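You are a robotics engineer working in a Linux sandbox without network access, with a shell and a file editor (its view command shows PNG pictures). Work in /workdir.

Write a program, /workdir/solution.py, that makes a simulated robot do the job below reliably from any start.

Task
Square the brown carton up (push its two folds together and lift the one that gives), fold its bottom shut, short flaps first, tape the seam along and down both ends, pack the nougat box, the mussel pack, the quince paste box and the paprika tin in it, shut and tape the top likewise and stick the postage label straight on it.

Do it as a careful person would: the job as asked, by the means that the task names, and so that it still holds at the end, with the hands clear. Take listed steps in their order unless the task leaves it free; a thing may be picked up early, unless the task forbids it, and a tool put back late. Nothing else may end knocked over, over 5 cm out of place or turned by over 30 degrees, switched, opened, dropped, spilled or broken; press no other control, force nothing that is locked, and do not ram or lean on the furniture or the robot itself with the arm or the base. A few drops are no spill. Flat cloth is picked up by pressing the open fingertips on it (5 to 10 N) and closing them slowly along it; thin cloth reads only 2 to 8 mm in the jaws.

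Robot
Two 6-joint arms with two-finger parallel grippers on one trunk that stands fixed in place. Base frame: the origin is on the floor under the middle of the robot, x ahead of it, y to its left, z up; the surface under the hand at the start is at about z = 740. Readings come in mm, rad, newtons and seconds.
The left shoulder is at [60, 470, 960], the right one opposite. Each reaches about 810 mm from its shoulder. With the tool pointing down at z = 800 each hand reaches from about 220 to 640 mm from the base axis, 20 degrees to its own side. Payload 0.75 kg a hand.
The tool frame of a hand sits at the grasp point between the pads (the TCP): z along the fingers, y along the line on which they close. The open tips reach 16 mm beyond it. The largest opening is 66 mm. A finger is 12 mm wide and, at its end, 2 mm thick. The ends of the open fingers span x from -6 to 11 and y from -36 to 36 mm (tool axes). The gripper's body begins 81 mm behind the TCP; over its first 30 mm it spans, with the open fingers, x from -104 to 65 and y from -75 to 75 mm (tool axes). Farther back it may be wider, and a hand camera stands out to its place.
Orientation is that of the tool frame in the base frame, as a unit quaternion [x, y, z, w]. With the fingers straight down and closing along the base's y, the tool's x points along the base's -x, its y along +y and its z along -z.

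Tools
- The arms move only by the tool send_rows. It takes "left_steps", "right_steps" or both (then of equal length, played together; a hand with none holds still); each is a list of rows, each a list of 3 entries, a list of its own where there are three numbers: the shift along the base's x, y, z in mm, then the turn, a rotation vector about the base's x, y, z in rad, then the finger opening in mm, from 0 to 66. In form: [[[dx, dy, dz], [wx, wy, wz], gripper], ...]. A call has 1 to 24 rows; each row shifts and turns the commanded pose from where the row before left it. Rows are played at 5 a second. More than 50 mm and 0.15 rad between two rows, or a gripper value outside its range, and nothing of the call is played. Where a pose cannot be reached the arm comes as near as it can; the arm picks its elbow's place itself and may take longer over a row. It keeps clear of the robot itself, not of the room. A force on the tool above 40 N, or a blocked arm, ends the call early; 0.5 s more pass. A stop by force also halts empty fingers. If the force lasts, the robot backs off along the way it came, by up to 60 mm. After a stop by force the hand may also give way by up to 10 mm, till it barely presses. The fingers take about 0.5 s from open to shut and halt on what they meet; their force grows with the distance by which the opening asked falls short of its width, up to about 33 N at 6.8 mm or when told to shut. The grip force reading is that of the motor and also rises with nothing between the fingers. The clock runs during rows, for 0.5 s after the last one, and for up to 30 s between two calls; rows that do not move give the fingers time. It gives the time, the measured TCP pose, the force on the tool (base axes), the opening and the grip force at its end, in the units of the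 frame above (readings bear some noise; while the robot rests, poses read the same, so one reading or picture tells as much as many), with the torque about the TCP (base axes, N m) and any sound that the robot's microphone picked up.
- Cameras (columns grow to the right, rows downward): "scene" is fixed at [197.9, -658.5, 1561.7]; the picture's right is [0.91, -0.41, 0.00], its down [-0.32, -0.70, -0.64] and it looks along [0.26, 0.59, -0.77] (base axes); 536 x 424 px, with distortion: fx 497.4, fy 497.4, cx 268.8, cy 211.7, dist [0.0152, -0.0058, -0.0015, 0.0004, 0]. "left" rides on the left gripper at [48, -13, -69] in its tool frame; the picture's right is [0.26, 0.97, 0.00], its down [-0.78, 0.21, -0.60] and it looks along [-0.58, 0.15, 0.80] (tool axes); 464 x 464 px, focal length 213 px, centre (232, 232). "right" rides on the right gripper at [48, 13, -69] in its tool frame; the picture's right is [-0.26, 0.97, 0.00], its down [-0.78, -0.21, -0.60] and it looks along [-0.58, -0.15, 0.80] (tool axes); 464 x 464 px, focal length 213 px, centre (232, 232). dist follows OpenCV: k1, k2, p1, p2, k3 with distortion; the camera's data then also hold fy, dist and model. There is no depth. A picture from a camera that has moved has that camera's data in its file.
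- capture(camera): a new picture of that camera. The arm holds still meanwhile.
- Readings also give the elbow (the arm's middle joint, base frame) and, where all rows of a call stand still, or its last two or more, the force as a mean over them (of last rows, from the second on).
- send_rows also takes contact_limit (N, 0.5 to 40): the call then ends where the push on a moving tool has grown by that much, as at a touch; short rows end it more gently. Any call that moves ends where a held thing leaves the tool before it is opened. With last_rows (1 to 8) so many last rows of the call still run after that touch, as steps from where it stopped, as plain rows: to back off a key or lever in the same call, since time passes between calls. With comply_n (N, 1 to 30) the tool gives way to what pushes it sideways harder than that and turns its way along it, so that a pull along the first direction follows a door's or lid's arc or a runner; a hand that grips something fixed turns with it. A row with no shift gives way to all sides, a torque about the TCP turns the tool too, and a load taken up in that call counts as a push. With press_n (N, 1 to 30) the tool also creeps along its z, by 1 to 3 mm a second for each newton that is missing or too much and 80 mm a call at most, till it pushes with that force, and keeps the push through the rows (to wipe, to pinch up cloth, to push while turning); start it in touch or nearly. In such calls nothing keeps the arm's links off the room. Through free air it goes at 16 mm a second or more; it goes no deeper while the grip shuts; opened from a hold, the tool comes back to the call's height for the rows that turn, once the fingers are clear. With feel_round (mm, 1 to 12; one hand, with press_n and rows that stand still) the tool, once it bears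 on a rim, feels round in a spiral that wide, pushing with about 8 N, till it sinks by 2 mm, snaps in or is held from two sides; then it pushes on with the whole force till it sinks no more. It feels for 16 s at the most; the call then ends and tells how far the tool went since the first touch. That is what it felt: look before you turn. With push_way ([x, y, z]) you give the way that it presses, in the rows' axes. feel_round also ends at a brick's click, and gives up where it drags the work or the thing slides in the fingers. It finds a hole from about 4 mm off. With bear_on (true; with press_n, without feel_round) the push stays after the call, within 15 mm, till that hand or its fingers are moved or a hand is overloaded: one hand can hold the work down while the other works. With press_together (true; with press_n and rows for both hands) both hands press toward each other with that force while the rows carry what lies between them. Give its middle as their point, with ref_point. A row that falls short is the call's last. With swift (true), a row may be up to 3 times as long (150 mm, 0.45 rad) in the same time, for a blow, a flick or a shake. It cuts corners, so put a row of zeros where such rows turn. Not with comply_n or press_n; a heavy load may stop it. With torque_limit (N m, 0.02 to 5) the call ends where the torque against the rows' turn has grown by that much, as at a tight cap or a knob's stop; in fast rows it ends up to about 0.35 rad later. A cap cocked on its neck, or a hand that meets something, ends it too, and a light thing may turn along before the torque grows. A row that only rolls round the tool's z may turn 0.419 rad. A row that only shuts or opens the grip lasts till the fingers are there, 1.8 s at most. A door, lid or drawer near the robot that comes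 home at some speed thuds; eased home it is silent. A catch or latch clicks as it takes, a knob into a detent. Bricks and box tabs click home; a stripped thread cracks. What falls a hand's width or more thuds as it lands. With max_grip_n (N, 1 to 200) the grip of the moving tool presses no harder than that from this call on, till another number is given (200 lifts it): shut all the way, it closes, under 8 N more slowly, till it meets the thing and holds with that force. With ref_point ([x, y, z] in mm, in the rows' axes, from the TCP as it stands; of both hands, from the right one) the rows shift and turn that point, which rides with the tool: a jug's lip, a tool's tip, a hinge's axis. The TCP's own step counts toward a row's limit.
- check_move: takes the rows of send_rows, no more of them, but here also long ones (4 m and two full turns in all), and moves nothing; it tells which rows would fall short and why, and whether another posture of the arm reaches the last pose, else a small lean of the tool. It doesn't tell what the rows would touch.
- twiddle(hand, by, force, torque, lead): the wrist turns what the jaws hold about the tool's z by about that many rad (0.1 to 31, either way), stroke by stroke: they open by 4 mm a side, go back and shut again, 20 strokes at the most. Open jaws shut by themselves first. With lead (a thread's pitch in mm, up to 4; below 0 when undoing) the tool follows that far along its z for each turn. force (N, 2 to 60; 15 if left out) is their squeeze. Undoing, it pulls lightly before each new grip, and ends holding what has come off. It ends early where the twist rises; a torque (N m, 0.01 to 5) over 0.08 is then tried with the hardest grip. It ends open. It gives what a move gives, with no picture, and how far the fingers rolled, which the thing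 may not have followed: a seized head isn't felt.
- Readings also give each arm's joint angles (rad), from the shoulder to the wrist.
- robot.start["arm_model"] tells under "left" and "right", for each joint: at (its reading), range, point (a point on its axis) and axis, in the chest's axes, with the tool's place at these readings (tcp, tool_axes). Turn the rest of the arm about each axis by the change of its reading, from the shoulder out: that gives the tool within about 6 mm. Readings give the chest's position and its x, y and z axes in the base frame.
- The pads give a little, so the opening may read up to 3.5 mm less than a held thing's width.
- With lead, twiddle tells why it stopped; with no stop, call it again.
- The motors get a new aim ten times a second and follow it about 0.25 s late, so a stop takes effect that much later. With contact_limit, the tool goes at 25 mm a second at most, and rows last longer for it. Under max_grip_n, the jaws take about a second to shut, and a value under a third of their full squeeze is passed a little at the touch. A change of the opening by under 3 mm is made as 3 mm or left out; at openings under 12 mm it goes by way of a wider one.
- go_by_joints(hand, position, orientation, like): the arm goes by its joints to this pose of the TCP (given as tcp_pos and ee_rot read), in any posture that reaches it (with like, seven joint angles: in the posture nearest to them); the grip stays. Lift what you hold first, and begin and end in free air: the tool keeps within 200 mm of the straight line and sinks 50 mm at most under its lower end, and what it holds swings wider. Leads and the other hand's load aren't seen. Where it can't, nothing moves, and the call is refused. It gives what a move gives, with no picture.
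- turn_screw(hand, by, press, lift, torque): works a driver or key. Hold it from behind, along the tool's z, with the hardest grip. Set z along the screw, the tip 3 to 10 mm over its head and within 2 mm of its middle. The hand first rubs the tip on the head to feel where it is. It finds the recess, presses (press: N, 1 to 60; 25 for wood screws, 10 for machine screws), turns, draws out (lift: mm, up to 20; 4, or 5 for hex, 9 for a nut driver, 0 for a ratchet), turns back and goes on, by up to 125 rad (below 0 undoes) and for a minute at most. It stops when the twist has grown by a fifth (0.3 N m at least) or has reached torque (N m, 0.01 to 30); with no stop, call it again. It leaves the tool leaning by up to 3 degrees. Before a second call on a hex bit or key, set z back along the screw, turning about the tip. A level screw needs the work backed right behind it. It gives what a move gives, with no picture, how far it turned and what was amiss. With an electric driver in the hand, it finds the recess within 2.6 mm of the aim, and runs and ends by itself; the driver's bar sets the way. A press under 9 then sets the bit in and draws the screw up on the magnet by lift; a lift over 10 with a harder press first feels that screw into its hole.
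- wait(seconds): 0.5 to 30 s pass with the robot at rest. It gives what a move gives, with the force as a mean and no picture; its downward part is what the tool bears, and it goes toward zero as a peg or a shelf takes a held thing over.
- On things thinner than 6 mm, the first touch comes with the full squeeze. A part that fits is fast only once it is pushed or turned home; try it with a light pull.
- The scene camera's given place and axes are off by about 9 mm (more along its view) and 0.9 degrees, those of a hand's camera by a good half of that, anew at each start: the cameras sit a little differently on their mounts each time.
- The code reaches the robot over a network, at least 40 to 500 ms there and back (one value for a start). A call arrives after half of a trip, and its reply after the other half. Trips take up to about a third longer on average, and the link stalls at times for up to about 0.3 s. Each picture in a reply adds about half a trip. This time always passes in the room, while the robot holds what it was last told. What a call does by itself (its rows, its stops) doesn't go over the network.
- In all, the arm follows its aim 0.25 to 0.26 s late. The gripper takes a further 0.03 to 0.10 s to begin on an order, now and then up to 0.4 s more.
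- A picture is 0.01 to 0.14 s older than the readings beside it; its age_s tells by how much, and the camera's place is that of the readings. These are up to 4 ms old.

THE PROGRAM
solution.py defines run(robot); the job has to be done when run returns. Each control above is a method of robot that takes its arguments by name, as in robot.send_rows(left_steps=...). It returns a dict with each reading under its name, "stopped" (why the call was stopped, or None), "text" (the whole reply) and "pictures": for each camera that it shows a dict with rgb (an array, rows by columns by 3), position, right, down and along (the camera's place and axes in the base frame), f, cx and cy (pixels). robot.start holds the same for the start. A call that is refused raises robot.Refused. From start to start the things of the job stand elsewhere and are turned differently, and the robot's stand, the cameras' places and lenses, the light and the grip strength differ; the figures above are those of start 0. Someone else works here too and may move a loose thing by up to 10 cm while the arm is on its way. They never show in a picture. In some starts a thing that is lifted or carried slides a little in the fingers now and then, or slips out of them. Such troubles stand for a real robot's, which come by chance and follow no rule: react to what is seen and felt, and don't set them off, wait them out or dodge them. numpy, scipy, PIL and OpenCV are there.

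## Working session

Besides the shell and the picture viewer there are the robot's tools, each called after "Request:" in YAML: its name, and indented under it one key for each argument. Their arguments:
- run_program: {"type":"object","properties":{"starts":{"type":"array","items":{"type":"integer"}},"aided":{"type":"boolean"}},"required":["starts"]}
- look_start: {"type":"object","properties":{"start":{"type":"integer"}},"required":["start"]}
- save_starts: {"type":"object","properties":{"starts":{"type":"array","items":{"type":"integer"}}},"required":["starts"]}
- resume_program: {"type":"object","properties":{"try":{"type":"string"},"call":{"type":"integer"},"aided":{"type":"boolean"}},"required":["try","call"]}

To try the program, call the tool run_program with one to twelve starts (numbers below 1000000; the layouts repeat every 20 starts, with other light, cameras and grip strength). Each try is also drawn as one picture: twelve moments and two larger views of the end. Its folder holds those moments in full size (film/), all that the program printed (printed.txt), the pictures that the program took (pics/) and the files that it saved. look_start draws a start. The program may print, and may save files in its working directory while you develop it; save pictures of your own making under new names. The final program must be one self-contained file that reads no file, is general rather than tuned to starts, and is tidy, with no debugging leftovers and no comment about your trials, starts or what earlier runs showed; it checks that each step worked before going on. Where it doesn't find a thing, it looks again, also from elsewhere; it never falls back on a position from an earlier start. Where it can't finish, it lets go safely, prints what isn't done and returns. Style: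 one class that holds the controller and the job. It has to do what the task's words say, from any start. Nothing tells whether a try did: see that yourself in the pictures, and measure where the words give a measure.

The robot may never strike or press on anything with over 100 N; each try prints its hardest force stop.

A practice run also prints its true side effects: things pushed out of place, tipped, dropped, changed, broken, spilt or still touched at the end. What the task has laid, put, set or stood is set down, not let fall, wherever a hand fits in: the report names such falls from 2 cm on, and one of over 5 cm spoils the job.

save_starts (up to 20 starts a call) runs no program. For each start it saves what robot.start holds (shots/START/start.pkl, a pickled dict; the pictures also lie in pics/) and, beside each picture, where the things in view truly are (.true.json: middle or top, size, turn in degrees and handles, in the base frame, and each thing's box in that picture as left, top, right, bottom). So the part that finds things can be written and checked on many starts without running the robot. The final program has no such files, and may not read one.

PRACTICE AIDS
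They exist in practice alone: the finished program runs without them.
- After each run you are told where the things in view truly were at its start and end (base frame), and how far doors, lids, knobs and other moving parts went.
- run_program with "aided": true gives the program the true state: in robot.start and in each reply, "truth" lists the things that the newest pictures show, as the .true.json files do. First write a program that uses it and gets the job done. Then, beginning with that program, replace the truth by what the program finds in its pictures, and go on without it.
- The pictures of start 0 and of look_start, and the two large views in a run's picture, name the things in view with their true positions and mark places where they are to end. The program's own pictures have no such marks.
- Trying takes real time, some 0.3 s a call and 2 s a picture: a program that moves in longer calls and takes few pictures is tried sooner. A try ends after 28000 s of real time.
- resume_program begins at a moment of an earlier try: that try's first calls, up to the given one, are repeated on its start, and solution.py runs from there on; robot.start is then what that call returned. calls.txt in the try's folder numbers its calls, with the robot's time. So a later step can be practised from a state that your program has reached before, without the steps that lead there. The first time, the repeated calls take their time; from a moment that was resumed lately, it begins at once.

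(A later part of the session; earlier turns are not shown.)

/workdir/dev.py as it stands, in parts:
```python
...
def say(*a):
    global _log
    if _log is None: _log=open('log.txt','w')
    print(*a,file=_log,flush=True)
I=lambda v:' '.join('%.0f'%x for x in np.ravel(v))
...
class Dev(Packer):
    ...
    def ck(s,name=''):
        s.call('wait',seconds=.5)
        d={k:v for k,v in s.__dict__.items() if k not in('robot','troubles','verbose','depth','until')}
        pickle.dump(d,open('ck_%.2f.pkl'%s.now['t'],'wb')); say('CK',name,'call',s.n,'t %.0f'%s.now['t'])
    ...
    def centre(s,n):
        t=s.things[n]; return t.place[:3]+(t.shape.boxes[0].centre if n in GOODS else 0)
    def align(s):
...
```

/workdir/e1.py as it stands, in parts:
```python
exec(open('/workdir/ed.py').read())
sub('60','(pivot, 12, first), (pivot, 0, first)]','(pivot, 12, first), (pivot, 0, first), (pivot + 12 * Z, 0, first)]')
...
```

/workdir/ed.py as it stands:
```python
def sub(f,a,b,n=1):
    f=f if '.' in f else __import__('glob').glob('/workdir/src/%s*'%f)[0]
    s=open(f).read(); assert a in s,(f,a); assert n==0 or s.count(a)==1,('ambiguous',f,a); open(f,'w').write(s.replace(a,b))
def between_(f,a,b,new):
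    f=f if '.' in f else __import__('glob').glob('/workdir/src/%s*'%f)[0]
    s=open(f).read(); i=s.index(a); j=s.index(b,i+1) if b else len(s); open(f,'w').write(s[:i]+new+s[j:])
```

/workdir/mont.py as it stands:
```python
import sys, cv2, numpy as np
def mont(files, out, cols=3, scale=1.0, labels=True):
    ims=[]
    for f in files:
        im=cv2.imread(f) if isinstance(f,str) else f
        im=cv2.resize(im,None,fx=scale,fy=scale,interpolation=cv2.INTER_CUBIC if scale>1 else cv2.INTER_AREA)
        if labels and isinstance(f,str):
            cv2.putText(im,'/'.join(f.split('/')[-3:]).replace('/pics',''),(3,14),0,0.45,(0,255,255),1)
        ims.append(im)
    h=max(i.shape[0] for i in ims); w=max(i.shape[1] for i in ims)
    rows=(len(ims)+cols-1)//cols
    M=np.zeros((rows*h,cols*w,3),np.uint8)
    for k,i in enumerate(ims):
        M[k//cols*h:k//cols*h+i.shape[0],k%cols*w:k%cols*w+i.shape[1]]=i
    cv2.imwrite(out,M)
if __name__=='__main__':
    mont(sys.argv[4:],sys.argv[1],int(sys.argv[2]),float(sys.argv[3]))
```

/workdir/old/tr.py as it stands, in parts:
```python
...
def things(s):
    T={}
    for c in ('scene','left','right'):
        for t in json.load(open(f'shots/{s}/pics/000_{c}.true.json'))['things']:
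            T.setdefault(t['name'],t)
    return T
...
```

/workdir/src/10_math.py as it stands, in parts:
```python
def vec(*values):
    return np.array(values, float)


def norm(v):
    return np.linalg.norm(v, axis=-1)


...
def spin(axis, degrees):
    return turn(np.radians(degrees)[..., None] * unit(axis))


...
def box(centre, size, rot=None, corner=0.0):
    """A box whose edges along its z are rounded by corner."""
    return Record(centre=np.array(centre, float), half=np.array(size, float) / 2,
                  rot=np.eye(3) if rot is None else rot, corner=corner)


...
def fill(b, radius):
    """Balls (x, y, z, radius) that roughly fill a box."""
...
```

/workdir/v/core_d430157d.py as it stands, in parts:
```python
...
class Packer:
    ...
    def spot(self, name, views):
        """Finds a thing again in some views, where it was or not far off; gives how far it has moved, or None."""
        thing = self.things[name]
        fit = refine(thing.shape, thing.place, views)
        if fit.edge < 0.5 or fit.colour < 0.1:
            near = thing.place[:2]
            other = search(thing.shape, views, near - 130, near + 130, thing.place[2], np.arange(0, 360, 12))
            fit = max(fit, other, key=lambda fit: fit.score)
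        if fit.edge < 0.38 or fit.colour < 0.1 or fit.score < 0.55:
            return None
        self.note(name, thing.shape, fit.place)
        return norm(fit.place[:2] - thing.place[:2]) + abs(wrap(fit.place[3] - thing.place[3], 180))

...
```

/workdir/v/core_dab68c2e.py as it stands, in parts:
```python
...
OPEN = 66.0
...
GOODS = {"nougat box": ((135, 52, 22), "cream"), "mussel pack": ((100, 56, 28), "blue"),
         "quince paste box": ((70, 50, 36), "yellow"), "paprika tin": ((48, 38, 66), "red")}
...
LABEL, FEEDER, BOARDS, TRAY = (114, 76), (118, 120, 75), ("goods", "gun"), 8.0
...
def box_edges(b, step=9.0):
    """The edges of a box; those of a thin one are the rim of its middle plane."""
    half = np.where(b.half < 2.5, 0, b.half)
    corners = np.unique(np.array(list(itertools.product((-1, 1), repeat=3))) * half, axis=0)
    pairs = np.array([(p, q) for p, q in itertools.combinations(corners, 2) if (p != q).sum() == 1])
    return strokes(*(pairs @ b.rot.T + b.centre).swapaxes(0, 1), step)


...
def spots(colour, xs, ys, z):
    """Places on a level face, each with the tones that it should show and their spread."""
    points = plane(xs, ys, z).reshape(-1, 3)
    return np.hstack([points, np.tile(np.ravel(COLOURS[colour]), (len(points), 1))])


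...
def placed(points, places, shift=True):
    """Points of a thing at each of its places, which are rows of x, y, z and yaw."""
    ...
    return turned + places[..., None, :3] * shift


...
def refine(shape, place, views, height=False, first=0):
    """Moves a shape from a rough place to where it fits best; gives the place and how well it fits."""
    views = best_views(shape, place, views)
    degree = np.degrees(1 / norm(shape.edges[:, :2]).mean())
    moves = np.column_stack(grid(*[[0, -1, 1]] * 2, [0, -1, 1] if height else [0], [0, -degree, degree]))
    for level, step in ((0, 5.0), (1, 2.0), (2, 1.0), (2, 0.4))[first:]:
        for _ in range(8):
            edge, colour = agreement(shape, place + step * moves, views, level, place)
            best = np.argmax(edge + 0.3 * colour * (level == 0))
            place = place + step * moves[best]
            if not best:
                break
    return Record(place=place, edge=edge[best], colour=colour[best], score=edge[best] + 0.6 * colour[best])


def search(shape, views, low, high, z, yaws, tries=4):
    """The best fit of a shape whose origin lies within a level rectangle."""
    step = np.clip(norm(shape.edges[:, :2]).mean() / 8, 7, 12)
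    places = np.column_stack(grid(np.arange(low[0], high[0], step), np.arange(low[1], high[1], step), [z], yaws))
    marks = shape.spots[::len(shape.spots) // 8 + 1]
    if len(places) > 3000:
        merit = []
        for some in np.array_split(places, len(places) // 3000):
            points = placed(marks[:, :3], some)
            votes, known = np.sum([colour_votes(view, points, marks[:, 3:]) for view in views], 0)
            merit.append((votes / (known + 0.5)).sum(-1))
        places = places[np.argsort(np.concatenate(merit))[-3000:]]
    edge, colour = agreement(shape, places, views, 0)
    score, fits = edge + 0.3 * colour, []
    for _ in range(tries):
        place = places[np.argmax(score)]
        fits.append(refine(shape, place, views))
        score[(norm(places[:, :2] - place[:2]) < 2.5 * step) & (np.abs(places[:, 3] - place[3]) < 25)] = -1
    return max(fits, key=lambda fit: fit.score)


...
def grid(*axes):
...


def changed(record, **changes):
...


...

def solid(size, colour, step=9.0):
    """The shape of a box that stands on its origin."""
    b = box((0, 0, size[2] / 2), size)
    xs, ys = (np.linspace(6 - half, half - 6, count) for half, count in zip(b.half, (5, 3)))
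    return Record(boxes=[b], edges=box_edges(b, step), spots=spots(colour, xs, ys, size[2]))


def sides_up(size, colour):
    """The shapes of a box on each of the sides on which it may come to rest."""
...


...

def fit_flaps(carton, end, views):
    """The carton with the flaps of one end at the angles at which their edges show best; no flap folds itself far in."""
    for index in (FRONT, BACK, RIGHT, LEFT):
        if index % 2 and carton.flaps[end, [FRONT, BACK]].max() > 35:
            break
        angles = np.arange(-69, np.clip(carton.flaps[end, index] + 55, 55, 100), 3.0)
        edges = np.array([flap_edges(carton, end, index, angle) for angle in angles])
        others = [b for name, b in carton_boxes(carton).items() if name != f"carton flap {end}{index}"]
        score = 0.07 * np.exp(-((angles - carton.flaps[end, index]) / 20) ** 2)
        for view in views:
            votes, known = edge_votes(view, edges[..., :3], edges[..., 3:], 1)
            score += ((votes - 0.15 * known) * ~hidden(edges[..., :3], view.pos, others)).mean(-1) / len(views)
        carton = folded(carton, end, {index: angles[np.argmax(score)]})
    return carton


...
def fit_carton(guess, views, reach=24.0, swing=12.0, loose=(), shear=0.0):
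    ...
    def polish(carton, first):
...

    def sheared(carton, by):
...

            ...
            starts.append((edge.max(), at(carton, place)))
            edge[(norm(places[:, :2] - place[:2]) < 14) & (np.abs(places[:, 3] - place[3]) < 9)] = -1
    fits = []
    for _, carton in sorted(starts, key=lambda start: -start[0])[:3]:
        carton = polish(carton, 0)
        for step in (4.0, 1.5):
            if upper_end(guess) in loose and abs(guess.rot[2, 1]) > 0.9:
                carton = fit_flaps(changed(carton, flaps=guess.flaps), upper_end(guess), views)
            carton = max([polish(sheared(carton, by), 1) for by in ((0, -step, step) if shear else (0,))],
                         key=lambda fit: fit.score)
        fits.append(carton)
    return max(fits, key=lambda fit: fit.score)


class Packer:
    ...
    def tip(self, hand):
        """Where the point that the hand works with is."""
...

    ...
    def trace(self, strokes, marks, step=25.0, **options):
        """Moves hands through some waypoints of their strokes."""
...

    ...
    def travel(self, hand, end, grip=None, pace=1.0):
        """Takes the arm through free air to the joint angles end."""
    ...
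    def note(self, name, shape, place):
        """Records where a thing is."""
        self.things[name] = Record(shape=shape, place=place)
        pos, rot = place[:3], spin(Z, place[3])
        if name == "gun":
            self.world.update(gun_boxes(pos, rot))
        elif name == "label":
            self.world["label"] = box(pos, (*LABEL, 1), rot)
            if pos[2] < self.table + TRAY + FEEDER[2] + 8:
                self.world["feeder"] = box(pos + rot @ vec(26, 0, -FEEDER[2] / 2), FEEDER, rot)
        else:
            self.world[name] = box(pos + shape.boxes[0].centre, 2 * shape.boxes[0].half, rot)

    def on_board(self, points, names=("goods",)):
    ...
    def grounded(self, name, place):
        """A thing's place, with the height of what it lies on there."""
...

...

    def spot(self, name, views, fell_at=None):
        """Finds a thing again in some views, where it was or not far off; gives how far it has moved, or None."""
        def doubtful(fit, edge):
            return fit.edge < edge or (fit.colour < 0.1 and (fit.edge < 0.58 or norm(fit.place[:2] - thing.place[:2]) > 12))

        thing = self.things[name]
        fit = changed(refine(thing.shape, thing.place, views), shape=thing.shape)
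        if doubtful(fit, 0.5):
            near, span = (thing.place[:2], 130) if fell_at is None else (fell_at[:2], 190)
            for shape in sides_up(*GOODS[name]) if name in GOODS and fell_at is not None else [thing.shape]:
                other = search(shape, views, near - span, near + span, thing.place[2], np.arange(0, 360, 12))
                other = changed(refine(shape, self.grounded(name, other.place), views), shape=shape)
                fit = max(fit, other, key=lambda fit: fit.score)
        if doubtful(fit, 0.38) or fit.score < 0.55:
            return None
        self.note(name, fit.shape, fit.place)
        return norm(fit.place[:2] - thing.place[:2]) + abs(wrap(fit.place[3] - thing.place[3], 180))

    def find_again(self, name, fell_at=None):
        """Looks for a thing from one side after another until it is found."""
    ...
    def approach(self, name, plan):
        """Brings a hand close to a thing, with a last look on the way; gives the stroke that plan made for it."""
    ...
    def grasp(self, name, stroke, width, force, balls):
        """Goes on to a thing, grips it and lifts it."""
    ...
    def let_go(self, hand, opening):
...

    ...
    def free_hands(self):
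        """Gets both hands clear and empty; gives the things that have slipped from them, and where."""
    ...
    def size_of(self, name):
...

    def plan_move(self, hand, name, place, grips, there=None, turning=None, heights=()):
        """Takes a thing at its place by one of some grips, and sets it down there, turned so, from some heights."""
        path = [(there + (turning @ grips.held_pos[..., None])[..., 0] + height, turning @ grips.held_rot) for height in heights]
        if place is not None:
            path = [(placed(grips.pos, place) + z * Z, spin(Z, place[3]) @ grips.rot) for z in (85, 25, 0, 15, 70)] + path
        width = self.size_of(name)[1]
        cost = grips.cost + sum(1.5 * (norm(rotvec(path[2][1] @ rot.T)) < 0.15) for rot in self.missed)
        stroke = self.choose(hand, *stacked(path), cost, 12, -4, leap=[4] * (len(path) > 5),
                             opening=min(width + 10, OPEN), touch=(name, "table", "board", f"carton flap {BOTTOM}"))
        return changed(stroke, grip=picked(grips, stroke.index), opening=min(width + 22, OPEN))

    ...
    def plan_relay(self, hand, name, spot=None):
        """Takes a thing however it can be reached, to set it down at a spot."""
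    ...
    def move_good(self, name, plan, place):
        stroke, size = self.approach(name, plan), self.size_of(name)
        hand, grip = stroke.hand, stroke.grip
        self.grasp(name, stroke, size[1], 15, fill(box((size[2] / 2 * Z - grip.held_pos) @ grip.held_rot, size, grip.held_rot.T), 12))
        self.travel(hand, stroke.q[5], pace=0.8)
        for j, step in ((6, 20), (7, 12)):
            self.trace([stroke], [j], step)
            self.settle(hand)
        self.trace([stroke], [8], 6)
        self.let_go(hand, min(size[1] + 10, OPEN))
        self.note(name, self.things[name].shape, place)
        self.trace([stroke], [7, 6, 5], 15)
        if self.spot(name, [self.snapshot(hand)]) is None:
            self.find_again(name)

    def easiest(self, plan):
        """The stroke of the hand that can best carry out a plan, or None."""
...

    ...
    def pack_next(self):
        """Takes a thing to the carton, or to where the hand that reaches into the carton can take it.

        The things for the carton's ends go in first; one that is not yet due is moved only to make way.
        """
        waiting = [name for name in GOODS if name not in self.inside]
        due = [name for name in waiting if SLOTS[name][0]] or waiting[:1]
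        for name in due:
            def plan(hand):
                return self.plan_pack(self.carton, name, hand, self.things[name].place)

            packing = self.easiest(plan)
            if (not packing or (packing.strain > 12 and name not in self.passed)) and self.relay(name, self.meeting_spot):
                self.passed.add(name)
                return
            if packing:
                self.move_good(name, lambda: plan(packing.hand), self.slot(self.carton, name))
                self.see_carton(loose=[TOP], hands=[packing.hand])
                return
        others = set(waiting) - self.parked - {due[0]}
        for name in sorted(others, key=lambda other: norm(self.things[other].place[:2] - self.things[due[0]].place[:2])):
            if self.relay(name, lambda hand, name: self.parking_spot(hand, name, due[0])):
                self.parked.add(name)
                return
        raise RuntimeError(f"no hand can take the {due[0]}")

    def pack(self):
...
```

View /workdir/v/m.png

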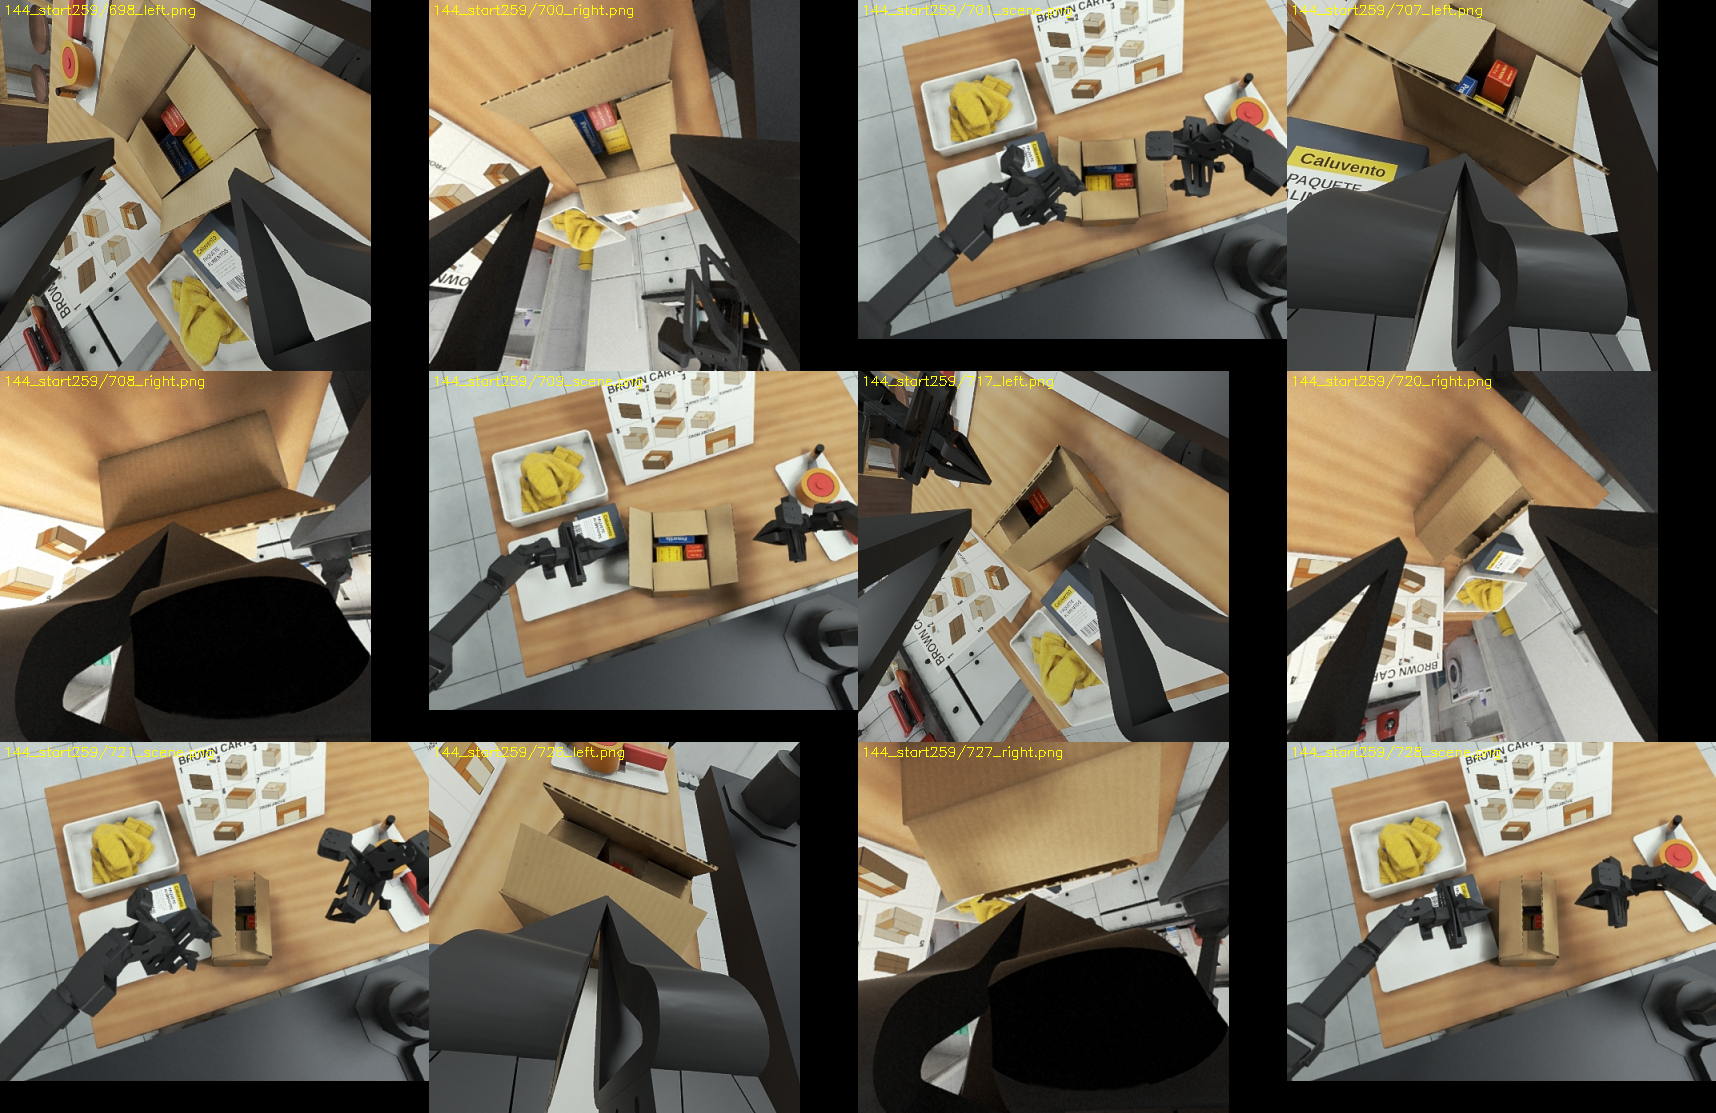

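```bash
cd /workdir; grep -n "solid(" src/*.py; grep -n "def spin" -A5 src/10_math.py;  grep -n "def box(" -A5 src/10_math.py; cat > /tmp/e.py <<'EOF'
exec(open('/workdir/ed.py').read())
sub('16','''def solid(size, colour, step=9.0):
    """The shape of a box that stands on its origin."""
    b = box((0, 0, size[2] / 2), size)
    xs, ys = (np.linspace(6 - half, half - 6, count) for half, count in zip(b.half, (5, 3)))
    return Record(boxes=[b], edges=box_edges(b, step), spots=spots(colour, xs, ys, size[2]))
''','''def solid(size, colour, roll=0.0, pitch=0.0):
    """The shape of a box that stands on its origin, or leans about it."""
    lean = spin(Y, pitch) @ spin(X, roll)
    b = box(size[2] / 2 * lean[:, 2], size, lean)
    marks = spots(colour, *(np.linspace(6 - half, half - 6, count) for half, count in zip(b.half, (5, 3))), size[2])
    marks[:, :3] = marks[:, :3] @ lean.T
    return Record(boxes=[b], edges=box_edges(b), spots=marks)
''')
sub('14','''    return Record(place=place, edge=edge[best],''','''    return Record(shape=shape, place=place, edge=edge[best],''')
sub('14','''        score[(norm(places[:, :2] - place[:2]) < 2.5 * step) & (np.abs(places[:, 3] - place[3]) < 25)] = -1
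    return max(fits, key=lambda fit: fit.score)''','''        score[(norm(places[:, :2] - place[:2]) < 2.5 * step) & (np.abs(places[:, 3] - place[3]) < 25)] = -1
    return best_of(fits)''')
sub('14','''def search(shape''','''def best_of(fits):
    return max(fits, key=lambda fit: fit.score)


def search(shape''')
sub('17','''def fit_flaps(''','''def fit_leaning(fit, colour, views):
    """The best fit of a box near a rough one, at any height and lean."""
    size, fit = 2 * fit.shape.boxes[0].half, changed(fit, lean=np.zeros(2))
    for step, first in ((20, 0), (10, 0), (5, 1), (2.5, 1)):
        leans = fit.lean + step * np.column_stack(grid([0, -1, 1], [0, -1, 1]))
        fit = best_of(changed(refine(solid(size, colour, *lean), fit.place, views, True, first), lean=lean) for lean in leans)
    return fit


def fit_flaps(''')
sub('17','''            carton = max([polish(sheared(carton, by), 1) for by in ((0, -step, step) if shear else (0,))],
                         key=lambda fit: fit.score)
        fits.append(carton)
    return max(fits, key=lambda fit: fit.score)''','''            carton = best_of(polish(sheared(carton, by), 1) for by in ((0, -step, step) if shear else (0,)))
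        fits.append(carton)
    return best_of(fits)''')
sub('30','''        return max(fits, key=lambda fit: fit.score)''','''        return best_of(fits)''')
sub('30','''            self.world[name] = box(pos + shape.boxes[0].centre, 2 * shape.boxes[0].half, rot)
''','''            b = shape.boxes[0]
            self.world[name] = box(pos + rot @ b.centre, 2 * b.half, rot @ b.rot)
''')
sub('30','''    def spot(self, name, views, fell_at=None):''','''    def fit_fallen(self, name, views, near):
        """Finds one of the goods near a point: on any of its sides, lying free or on other things."""
        rough = [search(shape, views, near - 190, near + 190, self.table + height, np.arange(0, 180, 12))
                 for shape in sides_up(*GOODS[name]) for height in (TRAY, 35, 75)]
        free = best_of(refine(fit.shape, self.grounded(name, fit.place), views) for fit in rough)
        if len(views) < 2:
            return free
        rough.sort(key=lambda fit: -fit.score)
        perched = best_of(fit_leaning(fit, GOODS[name][1], views) for fit in rough[:2])
        return best_of([free, changed(perched, score=perched.score - 0.08)])

    def spot(self, name, views, fell_at=None):''')
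sub('30','''        fit = changed(refine(thing.shape, thing.place, views), shape=thing.shape)
        if doubtful(fit, 0.5):
            near, span = (thing.place[:2], 130) if fell_at is None else (fell_at[:2], 190)
            for shape in sides_up(*GOODS[name]) if name in GOODS and fell_at is not None else [thing.shape]:
                other = search(shape, views, near - span, near + span, thing.place[2], np.arange(0, 360, 12))
                other = changed(refine(shape, self.grounded(name, other.place), views), shape=shape)
                fit = max(fit, other, key=lambda fit: fit.score)
''','''        fit = refine(thing.shape, thing.place, views)
        if doubtful(fit, 0.5) and name in GOODS and fell_at is not None:
            fit = best_of([fit, self.fit_fallen(name, views, fell_at[:2])])
        elif doubtful(fit, 0.5):
            near, span = (thing.place[:2], 130) if fell_at is None else (fell_at[:2], 190)
            other = search(thing.shape, views, near - span, near + span, thing.place[2], np.arange(0, 360, 12))
            fit = best_of([fit, refine(thing.shape, self.grounded(name, other.place), views)])
''')
sub('70','''            path = [(placed(grips.pos, place) + z * Z, spin(Z, place[3]) @ grips.rot) for z in (85, 25, 0, 15, 70)] + path
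''','''            lying = spin(Z, place[3]) @ self.things[name].shape.boxes[0].rot
            path = [(place[:3] + grips.pos @ lying.T + z * Z, lying @ grips.rot) for z in (85, 25, 0, 15, 70)] + path
''')
sub('70','''        self.note(name, self.things[name].shape, place)
''','''        self.note(name, solid(size, GOODS[name][1]), place)
''')
sub('70','''        The things for the carton's ends go in first; one that is not yet due is moved only to make way.
        """
        waiting = [name for name in GOODS if name not in self.inside]
''','''        The things for the carton's ends go in first; one that is not yet due is moved only to make way.
        What has fallen on other things comes before them.
        """
        waiting = sorted((name for name in GOODS if name not in self.inside),
                         key=lambda name: self.things[name].place[2] < self.table + TRAY + 6)
''')
EOF
python3 /tmp/e.py; grep -n "max(.*score" src/*.py; sed -i 's/t.place\[:3\]+(t.shape.boxes\[0\].centre if n in GOODS else 0)/t.place[:3]+(spin(Z,t.place[3])@t.shape.boxes[0].centre if n in GOODS else 0)/' dev.py
cat > solution.py <<'EOF'
exec(open('/workdir/dev.py').read())
def drop(d,name,onto,off,yaw):
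    hand=d.easiest(lambda h:d.plan_relay(h,name)).hand
    o=d.things[onto]; top=o.place[2]+(d.size_of(onto)[2] if onto in GOODS else 0)
    spot=vec(*placed(vec(*off,0),o.place)[:2],top+15,o.place[3]+yaw)
    say('DROP',name,'onto',onto,off,yaw,hand)
    stroke,size=d.approach(name,lambda:d.plan_relay(hand,name,spot)),d.size_of(name); grip=stroke.grip
    d.grasp(name,stroke,size[1],15,fill(box((size[2]/2*Z-grip.held_pos)@grip.held_rot,size,grip.held_rot.T),12))
    d.travel(hand,stroke.q[5],pace=.8); d.trace([stroke],[6]); d.let_go(hand,OPEN); d.trace([stroke],[5]); p=d.tip(hand)
    t0=time.process_time(); d.find_again(name,p); b=d.world[name]
    say('  FOUND',I(b.centre),I(2*b.half),'tilt %.0f'%np.degrees(np.arccos(b.rot[2,2])),'cpu %.0f'%(time.process_time()-t0))
def run(robot):
    d=Dev(robot); d.probing=False; d.verbose=False
    for a in (('nougat box','mussel pack',(0,0),25),('nougat box','mussel pack',(0,62),90),('nougat box','quince paste box',(0,-34),0),('nougat box','quince paste box',(-70,0),0),('mussel pack','nougat box',(30,35),20),('mussel pack','quince paste box',(0,45),70)):
        try: drop(d,*a)
        except Exception as e:
            say('  FAIL',traceback.format_exc()[-400:])
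            try:
                for p,n in d.free_hands(): d.find_again(n,p)
            except Exception: say(traceback.format_exc()[-400:])
        d.ck('dropped')
    try: d.pack()
    except Exception: say(traceback.format_exc())
EOF
grep -n "CK pack_next" runs/135_start23[36]/log.txt | head -3; grep -n "CK pack_next" runs/135_start229/log.txt | head -1
```

```text
src/16_shapes.py:2:def solid(size, colour, step=9.0):
src/16_shapes.py:11:    return [solid((*sorted(np.delete(size, up), reverse=True), size[up]), colour) for up in range(3) if size[up] < 80]
src/30_eyes.py:89:        shapes = {name: solid(*GOODS[name]) for name in GOODS}
24:def spin(axis, degrees):
25-    return turn(np.radians(degrees)[..., None] * unit(axis))
26-
27-
28-def rotvec(rot):
29-    return Rotation.from_matrix(rot.reshape(-1, 3, 3)).as_rotvec().reshape(rot.shape[:-1])
123:def box(centre, size, rot=None, corner=0.0):
124-    """A box whose edges along its z are rounded by corner."""
125-    return Record(centre=np.array(centre, float), half=np.array(size, float) / 2,
126-                  rot=np.eye(3) if rot is None else rot, corner=corner)
127-
128-
src/14_match.py:114:    return max(fits, key=lambda fit: fit.score)
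src/14_match.py:132:        place = places[np.argmax(score)]
src/17_fit.py:45:        carton = folded(carton, end, {index: angles[np.argmax(score)]})
runs/135_start233/log.txt:219:CK pack_next  call 376 t 839
runs/135_start233/log.txt:233:CK pack_next  call 397 t 879
runs/135_start233/log.txt:249:CK pack_next  call 420 t 930
223:CK pack_next  call 382 t 822
```

Request:
resume_program:
  try: "135_start233"
  call: 376
  aided: true

```text
start 233: the program ran to its end; ended at 1188 s after 163 calls; force stops 0; side effects: none; picture: runs/145_start233/film.png
truly, at the start (base frame, mm): nougat box middle [290.0, 135.0, 759.0], turned -86.0 degrees; brown carton inside top [402.0, -175.0, 816.0], turned -121.0 degrees; mussel pack middle [374.0, 154.0, 762.0], turned -91.0 degrees; quince paste box middle [479.0, 33.0, 766.0], turned -92.0 degrees; paprika tin middle [360.0, 28.0, 781.0], turned -82.0 degrees; postage label middle [489.0, 158.0, 823.0], turned -88.0 degrees; brown carton left bottom flap middle [386.0, -127.0, 748.0], turned to 0.0 degrees (shut 90.0, open 0.0); parcel board middle [416.0, 105.0, 744.0], turned -88.0 degrees; brown carton front bottom flap middle [365.0, -153.0, 742.0], turned to 0.0 degrees (shut 90.0, open 0.0); brown carton back bottom flap middle [290.0, -277.0, 751.0], turned to 0.0 degrees (shut 90.0, open 0.0); brown carton left wall middle [455.0, -169.0, 748.0], turned to 2.0 degrees (shut 90.0, open 0.0); brown carton back wall middle [363.0, -321.0, 751.0], turned to 178.0 degrees (shut 90.0, open 0.0); label feeder middle [515.0, 159.0, 785.0], turned -88.0 degrees; brown carton left top flap middle [525.0, -211.0, 748.0], turned to 0.0 degrees (shut 90.0, open 0.0); brown carton front top flap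 middle [511.0, -241.0, 742.0], turned to 0.0 degrees (shut 90.0, open 0.0); brown carton back top flap middle [436.0, -365.0, 751.0], turned to 0.0 degrees (shut 90.0, open 0.0)
truly, at the end (base frame, mm): brown carton middle [385.0, -394.0, 790.0], turned 165.0 degrees; nougat box middle [343.0, -306.0, 758.0], turned 77.0 degrees; brown carton inside top [404.0, -322.0, 748.0], turned 165.0 degrees; mussel pack middle [466.0, -335.0, 761.0], turned 76.0 degrees; quince paste box middle [410.0, -296.0, 762.0], turned 165.0 degrees; paprika tin middle [393.0, -362.0, 777.0], turned 75.0 degrees; postage label middle [489.0, 158.0, 823.0], turned -88.0 degrees; brown carton front top flap middle [377.0, -422.0, 861.0], turned to -52.0 degrees (shut 90.0, open 0.0); brown carton right top flap middle [298.0, -294.0, 871.0], turned to -0.1 degrees (shut 90.0, open 0.0); brown carton left top flap middle [504.0, -349.0, 871.0], turned to -0.2 degrees (shut 90.0, open 0.0); brown carton right wall middle [298.0, -293.0, 790.0], turned to 87.3 degrees (shut 90.0, open 0.0); brown carton back top flap middle [424.0, -223.0, 863.0], turned to -46.8 degrees (shut 90.0, open 0.0); brown carton front bottom flap middle [394.0, -358.0, 742.0], turned to 90.2 degrees (shut 90.0, open 0.0); brown carton left wall middle [504.0, -349.0, 790.0], turned to 87.3 degrees (shut 90.0, open 0.0); red tape gun middle [438.0, -544.0, 777.0], turned -10.0 degrees; brown carton back wall middle [417.0, -249.0, 790.0], turned to 92.7 degrees (shut 90.0, open 0.0)
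truly, parts that move: brown carton left bottom flap turns from 90 (shut) to 0 (open) degrees: 0 at the start, 0 to 151.7 on the way, 89.9 at the end; brown carton front bottom flap turns from 90 (shut) to 0 (open) degrees: 0 at the start, -0.1 to 90.4 on the way, 90.2 at the end; brown carton back bottom flap turns from 90 (shut) to 0 (open) degrees: 0 at the start, -1.5 to 90.4 on the way, 90.2 at the end; brown carton left wall turns from 90 (shut) to 0 (open) degrees: 2 at the start, 2 to 135 on the way, 87.3 at the end; brown carton back wall turns from 90 (shut) to 0 (open) degrees: 178 at the start, 45 to 178 on the way, 92.7 at the end; brown carton left top flap turns from 90 (shut) to 0 (open) degrees: 0 at the start, -0.3 to 0 on the way, -0.2 at the end; brown carton front top flap turns from 90 (shut) to 0 (open) degrees: 0 at the start, -92.6 to 2.6 on the way, -52 at the end; brown carton back top flap turns from 90 (shut) to 0 (open) degrees: 0 at the start, -84.2 to 4 on the way, -46.8 at the end
```

```bash
cd /workdir; grep -v "^    \[\|tight\|true  " runs/145_start233/log.txt | cut -c1-200 | head -70
```

```text
loaded /workdir/runs/135_start233/ck_838.70.pkl
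  FAIL File "solution.py", line 5, in drop
    spot=vec(*placed(vec(*off,0),o.place)[:2],top+15,o.place[3]+yaw)
  File "/workdir/v/core_d9bda3ec.py", line 66, in vec
    return np.array(values, float)
           ~~~~~~~~^^^^^^^^^^^^^^^
ValueError: setting an array element with a sequence. The requested array has an inhomogeneous shape after 1 dimensions. The detected shape was (3,) + inhomogeneous part.

CK dropped call 377 t 840
  FAIL File "solution.py", line 5, in drop
    spot=vec(*placed(vec(*off,0),o.place)[:2],top+15,o.place[3]+yaw)
  File "/workdir/v/core_d9bda3ec.py", line 66, in vec
    return np.array(values, float)
           ~~~~~~~~^^^^^^^^^^^^^^^
ValueError: setting an array element with a sequence. The requested array has an inhomogeneous shape after 1 dimensions. The detected shape was (3,) + inhomogeneous part.

CK dropped call 378 t 841
  FAIL File "solution.py", line 5, in drop
    spot=vec(*placed(vec(*off,0),o.place)[:2],top+15,o.place[3]+yaw)
  File "/workdir/v/core_d9bda3ec.py", line 66, in vec
    return np.array(values, float)
           ~~~~~~~~^^^^^^^^^^^^^^^
ValueError: setting an array element with a sequence. The requested array has an inhomogeneous shape after 1 dimensions. The detected shape was (3,) + inhomogeneous part.

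CK dropped call 379 t 843
  FAIL File "solution.py", line 5, in drop
    spot=vec(*placed(vec(*off,0),o.place)[:2],top+15,o.place[3]+yaw)
  File "/workdir/v/core_d9bda3ec.py", line 66, in vec
    return np.array(values, float)
           ~~~~~~~~^^^^^^^^^^^^^^^
ValueError: setting an array element with a sequence. The requested array has an inhomogeneous shape after 1 dimensions. The detected shape was (3,) + inhomogeneous part.

CK dropped call 380 t 844
  FAIL File "solution.py", line 5, in drop
    spot=vec(*placed(vec(*off,0),o.place)[:2],top+15,o.place[3]+yaw)
  File "/workdir/v/core_d9bda3ec.py", line 66, in vec
    return np.array(values, float)
           ~~~~~~~~^^^^^^^^^^^^^^^
ValueError: setting an array element with a sequence. The requested array has an inhomogeneous shape after 1 dimensions. The detected shape was (3,) + inhomogeneous part.

CK dropped call 381 t 846
  FAIL File "solution.py", line 5, in drop
    spot=vec(*placed(vec(*off,0),o.place)[:2],top+15,o.place[3]+yaw)
  File "/workdir/v/core_d9bda3ec.py", line 66, in vec
    return np.array(values, float)
           ~~~~~~~~^^^^^^^^^^^^^^^
ValueError: setting an array element with a sequence. The requested array has an inhomogeneous shape after 1 dimensions. The detected shape was (3,) + inhomogeneous part.

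CK dropped call 382 t 847
  place 418 -344 -17 strain 8.9 now 400 -320 -13 strain 10.1 (17 s)
CK pack_next  call 383 t 865
   move nougat box 286 136 747 95 -> 275 -80 739 150
   [385] spot nougat box moved 4.0 e 0.43 c 0.34 285 140 747 95 err -1 4 0 0.5 tilt 0
   [401] spot nougat box moved 8.3 e 0.63 c 0.29 268 -76 739 150 err 1 -0 0 0.5 tilt 0
CK pack_next  call 402 t 904
   move nougat box 268 -76 739 150 -> 339 -305 746 77
   [405] spot nougat box moved 0.9 e 0.61 c 0.54 267 -75 739 150 err 0 0 0 0.5 tilt 0
   [421] spot nougat box moved 3.0 e 0.65 c 0.36 341 -305 746 77 err -1 -0 0 -0.4 tilt 0
   [424] fit 0.37 c 400 -322 789 yaw 167.1 up 0 100 0 th 90 fl 90 90 90 90 | -51 0 -48 3 (rs, 1 s)
CK pack_next  call 425 t 956
   move mussel pack 370 155 747 90 -> 275 -65 739 165
   [427] spot mussel pack moved 0.6 e 0.66 c 0.40 370 155 747 90 err -0 -0 0 0.5 tilt 0
   [444] spot mussel pack moved 1.0 e 0.70 c 0.42 275 -66 739 165 err 1 0 0 -0.5 tilt 0
CK pack_next  call 445 t 995
   move mussel pack 275 -66 739 165 -> 464 -336 746 77
   [448] spot mussel pack moved 2.0 e 0.63 c 0.44 273 -66 739 165 err -1 1 0 -0.5 tilt 0
   [466] spot mussel pack moved 4.0 e 0.70 c 0.42 464 -332 746 77 err -2 0 0 0.6 tilt 0
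   [469] fit 0.40 c 402 -321 789 yaw 165.9 up 0 100 0 th 90 fl 90 90 90 90 | -51 0 -48 3 (rs, 1 s)
CK pack_next  call 470 t 1049
   move quince paste box 476 35 747 -1 -> 305 -80 739 150
```

```bash
cd /workdir; sed -i 's/placed(vec(\*off,0),o.place)\[:2\]/placed(vec(*off,0)[None],o.place)[0,:2]/; s/    try: d.pack()/    try: pass/' solution.py; cp solution.py x_drop.py; grep -n "placed" solution.py
```

```text
5:    spot=vec(*placed(vec(*off,0)[None],o.place)[0,:2],top+15,o.place[3]+yaw)
```

Request:
resume_program:
  try: "135_start233"
  call: 376
  aided: true

```text
start 233: the program ran to its end; ended at 1083 s after 120 calls; force stops 0; side effects: none; picture: runs/146_start233/film.png
truly, at the start (base frame, mm): nougat box middle [290.0, 135.0, 759.0], turned -86.0 degrees; brown carton inside top [402.0, -175.0, 816.0], turned -121.0 degrees; mussel pack middle [374.0, 154.0, 762.0], turned -91.0 degrees; quince paste box middle [479.0, 33.0, 766.0], turned -92.0 degrees; paprika tin middle [360.0, 28.0, 781.0], turned -82.0 degrees; postage label middle [489.0, 158.0, 823.0], turned -88.0 degrees; brown carton left bottom flap middle [386.0, -127.0, 748.0], turned to 0.0 degrees (shut 90.0, open 0.0); parcel board middle [416.0, 105.0, 744.0], turned -88.0 degrees; brown carton front bottom flap middle [365.0, -153.0, 742.0], turned to 0.0 degrees (shut 90.0, open 0.0); brown carton back bottom flap middle [290.0, -277.0, 751.0], turned to 0.0 degrees (shut 90.0, open 0.0); brown carton left wall middle [455.0, -169.0, 748.0], turned to 2.0 degrees (shut 90.0, open 0.0); brown carton back wall middle [363.0, -321.0, 751.0], turned to 178.0 degrees (shut 90.0, open 0.0); label feeder middle [515.0, 159.0, 785.0], turned -88.0 degrees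; brown carton left top flap middle [525.0, -211.0, 748.0], turned to 0.0 degrees (shut 90.0, open 0.0); brown carton front top flap middle [511.0, -241.0, 742.0], turned to 0.0 degrees (shut 90.0, open 0.0); brown carton back top flap middle [436.0, -365.0, 751.0], turned to 0.0 degrees (shut 90.0, open 0.0)
truly, at the end (base frame, mm): brown carton middle [384.0, -394.0, 790.0], turned 165.0 degrees; nougat box middle [413.0, 32.0, 815.0], turned -180.0 degrees; brown carton inside top [403.0, -322.0, 748.0], turned 165.0 degrees; mussel pack middle [553.0, 63.0, 776.0], turned 152.0 degrees; quince paste box middle [479.0, 33.0, 766.0], turned -92.0 degrees; paprika tin middle [359.0, 28.0, 781.0], turned -82.0 degrees; postage label middle [489.0, 158.0, 823.0], turned -88.0 degrees; parcel board middle [416.0, 105.0, 744.0], turned -88.0 degrees; label feeder middle [515.0, 160.0, 785.0], turned -88.0 degrees; brown carton back top flap middle [423.0, -222.0, 863.0], turned to -46.8 degrees (shut 90.0, open 0.0); brown carton back wall middle [416.0, -248.0, 790.0], turned to 92.7 degrees (shut 90.0, open 0.0); brown carton right top flap middle [296.0, -294.0, 871.0], turned to -0.1 degrees (shut 90.0, open 0.0); brown carton back bottom flap middle [406.0, -284.0, 742.0], turned to 90.2 degrees (shut 90.0, open 0.0); yellow t-shirt middle [724.0, 184.0, 776.0], its own corners (two of the hem, then the upper outer ends) [[645.0, 179.0, 745.0], [717.0, 189.0, 745.0], [774.0, 86.0, 745.0], [669.0, 261.0, 745.0]], the middle of its top edge [808.0, 163.0, 749.0], 20% lying open; washing basin middle [721.0, 175.0, 770.0], turned -90.0 degrees; brown carton right bottom flap middle [333.0, -302.0, 746.0], turned to 89.9 degrees (shut 90.0, open 0.0)
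truly, parts that move: brown carton left bottom flap turns from 90 (shut) to 0 (open) degrees: 0 at the start, 0 to 89.9 on the way, 89.9 at the end; brown carton front bottom flap turns from 90 (shut) to 0 (open) degrees: 0 at the start, 0 to 90.2 on the way, 90.2 at the end; brown carton back bottom flap turns from 90 (shut) to 0 (open) degrees: 0 at the start, 0 to 90.2 on the way, 90.2 at the end; brown carton left wall turns from 90 (shut) to 0 (open) degrees: 2 at the start, 2 to 87.3 on the way, 87.3 at the end; brown carton back wall turns from 90 (shut) to 0 (open) degrees: 178 at the start, 92.7 to 178 on the way, 92.7 at the end; brown carton left top flap turns from 90 (shut) to 0 (open) degrees: 0 at the start, -0.2 to 0 on the way, -0.2 at the end; brown carton front top flap turns from 90 (shut) to 0 (open) degrees: 0 at the start, -52.1 to 0 on the way, -52.1 at the end; brown carton back top flap turns from 90 (shut) to 0 (open) degrees: 0 at the start, -46.8 to 0 on the way, -46.8 at the end
```

```bash
cd /workdir; grep -v "^    \[\|tight\|true  " runs/146_start233/log.txt | cut -c1-200 | head -70; python3 mont.py v/m.png 3 1 $(ls runs/146_start233/pics/*scene.png | head -9)
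```

```text
loaded /workdir/runs/135_start233/ck_838.70.pkl
DROP nougat box onto mussel pack (0, 0) 25 left
   [378] spot nougat box moved 0.4 e 0.47 c 0.34 286 136 747 95 err -0 0 0 0.5 tilt 0
   [395] spot nougat box moved 111.7 e 0.68 c 0.52 377 153 775 113 err 0 0 0 -0.0 tilt 0
  FOUND 377 153 786 135 52 22 tilt 2 cpu 3
CK dropped call 396 t 878
DROP nougat box onto mussel pack (0, 62) 90 left
   [399] spot nougat box moved 0.6 e 0.54 c 0.32 378 153 775 113 err 1 -0 0 -0.0 tilt 0
   [416] spot nougat box moved 139.1 e 0.67 c 0.48 301 162 764 -4 err -0 -0 0 0.0 tilt 16
  FOUND 298 162 774 135 52 22 tilt 15 cpu 3
CK dropped call 417 t 920
DROP nougat box onto quince paste box (0, -34) 0 left
   [420] spot nougat box moved 1.0 e 0.58 c 0.35 302 162 764 -4 err 1 -0 0 0.0 tilt 16
   [440] spot nougat box moved 300.3 e 0.76 c 0.41 477 -67 739 8 err 178 -229 -24 12.2 tilt 16
  FOUND 477 -67 750 135 52 22 tilt 0 cpu 3
CK dropped call 441 t 972
DROP nougat box onto quince paste box (-70, 0) 0 right
   [444] spot nougat box moved 0.9 e 0.60 c 0.27 476 -68 739 7 err 178 -230 -24 11.7 tilt 16
   [462] spot nougat box moved 129.8 e 0.72 c 0.50 405 33 803 0 err -0 0 0 -0.0 tilt 163
  FOUND 409 33 814 135 52 22 tilt 18 cpu 3
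CK dropped call 463 t 1017
DROP mussel pack onto nougat box (30, 35) 20 left
   [466] spot mussel pack moved 0.6 e 0.70 c 0.47 370 154 747 90 err 0 -0 0 0.5 tilt 0
   [485] spot mussel pack moved 176.6 e 0.72 c 0.35 435 65 827 24 err 1 0 -1 0.3 tilt 32
  FOUND 441 61 839 100 56 28 tilt 32 cpu 3
CK dropped call 486 t 1065
DROP mussel pack onto quince paste box (0, 45) 70 right
   [488] spot mussel pack moved 0.4 e 0.65 c 0.48 435 65 827 24 err 1 1 -1 0.3 tilt 32
  [494] STOPPED stopped in row 6 (right hand): the held thing left the tool; the commanded pose is now the measured one
  FAIL **options)
    ~~~~~~~~~~~^^^^^^^^^^^^^^^^^^^^^^^^^^^^^^^^^^^^^^^^^^^^^^^^^^^^^^^^^^^^^^^^^^^^^^^^^^^^^^^^^
  File "<string>", line 75, in follow
  File "/workdir/v/core_d9bda3ec.py", line 992, in follow
    raise RuntimeError(reply["stopped"] or f"the {short[0]} hand fell short")
RuntimeError: stopped in row 6 (right hand): the held thing left the tool; the commanded pose is now the measured one

CK dropped call 496 t 1083
```

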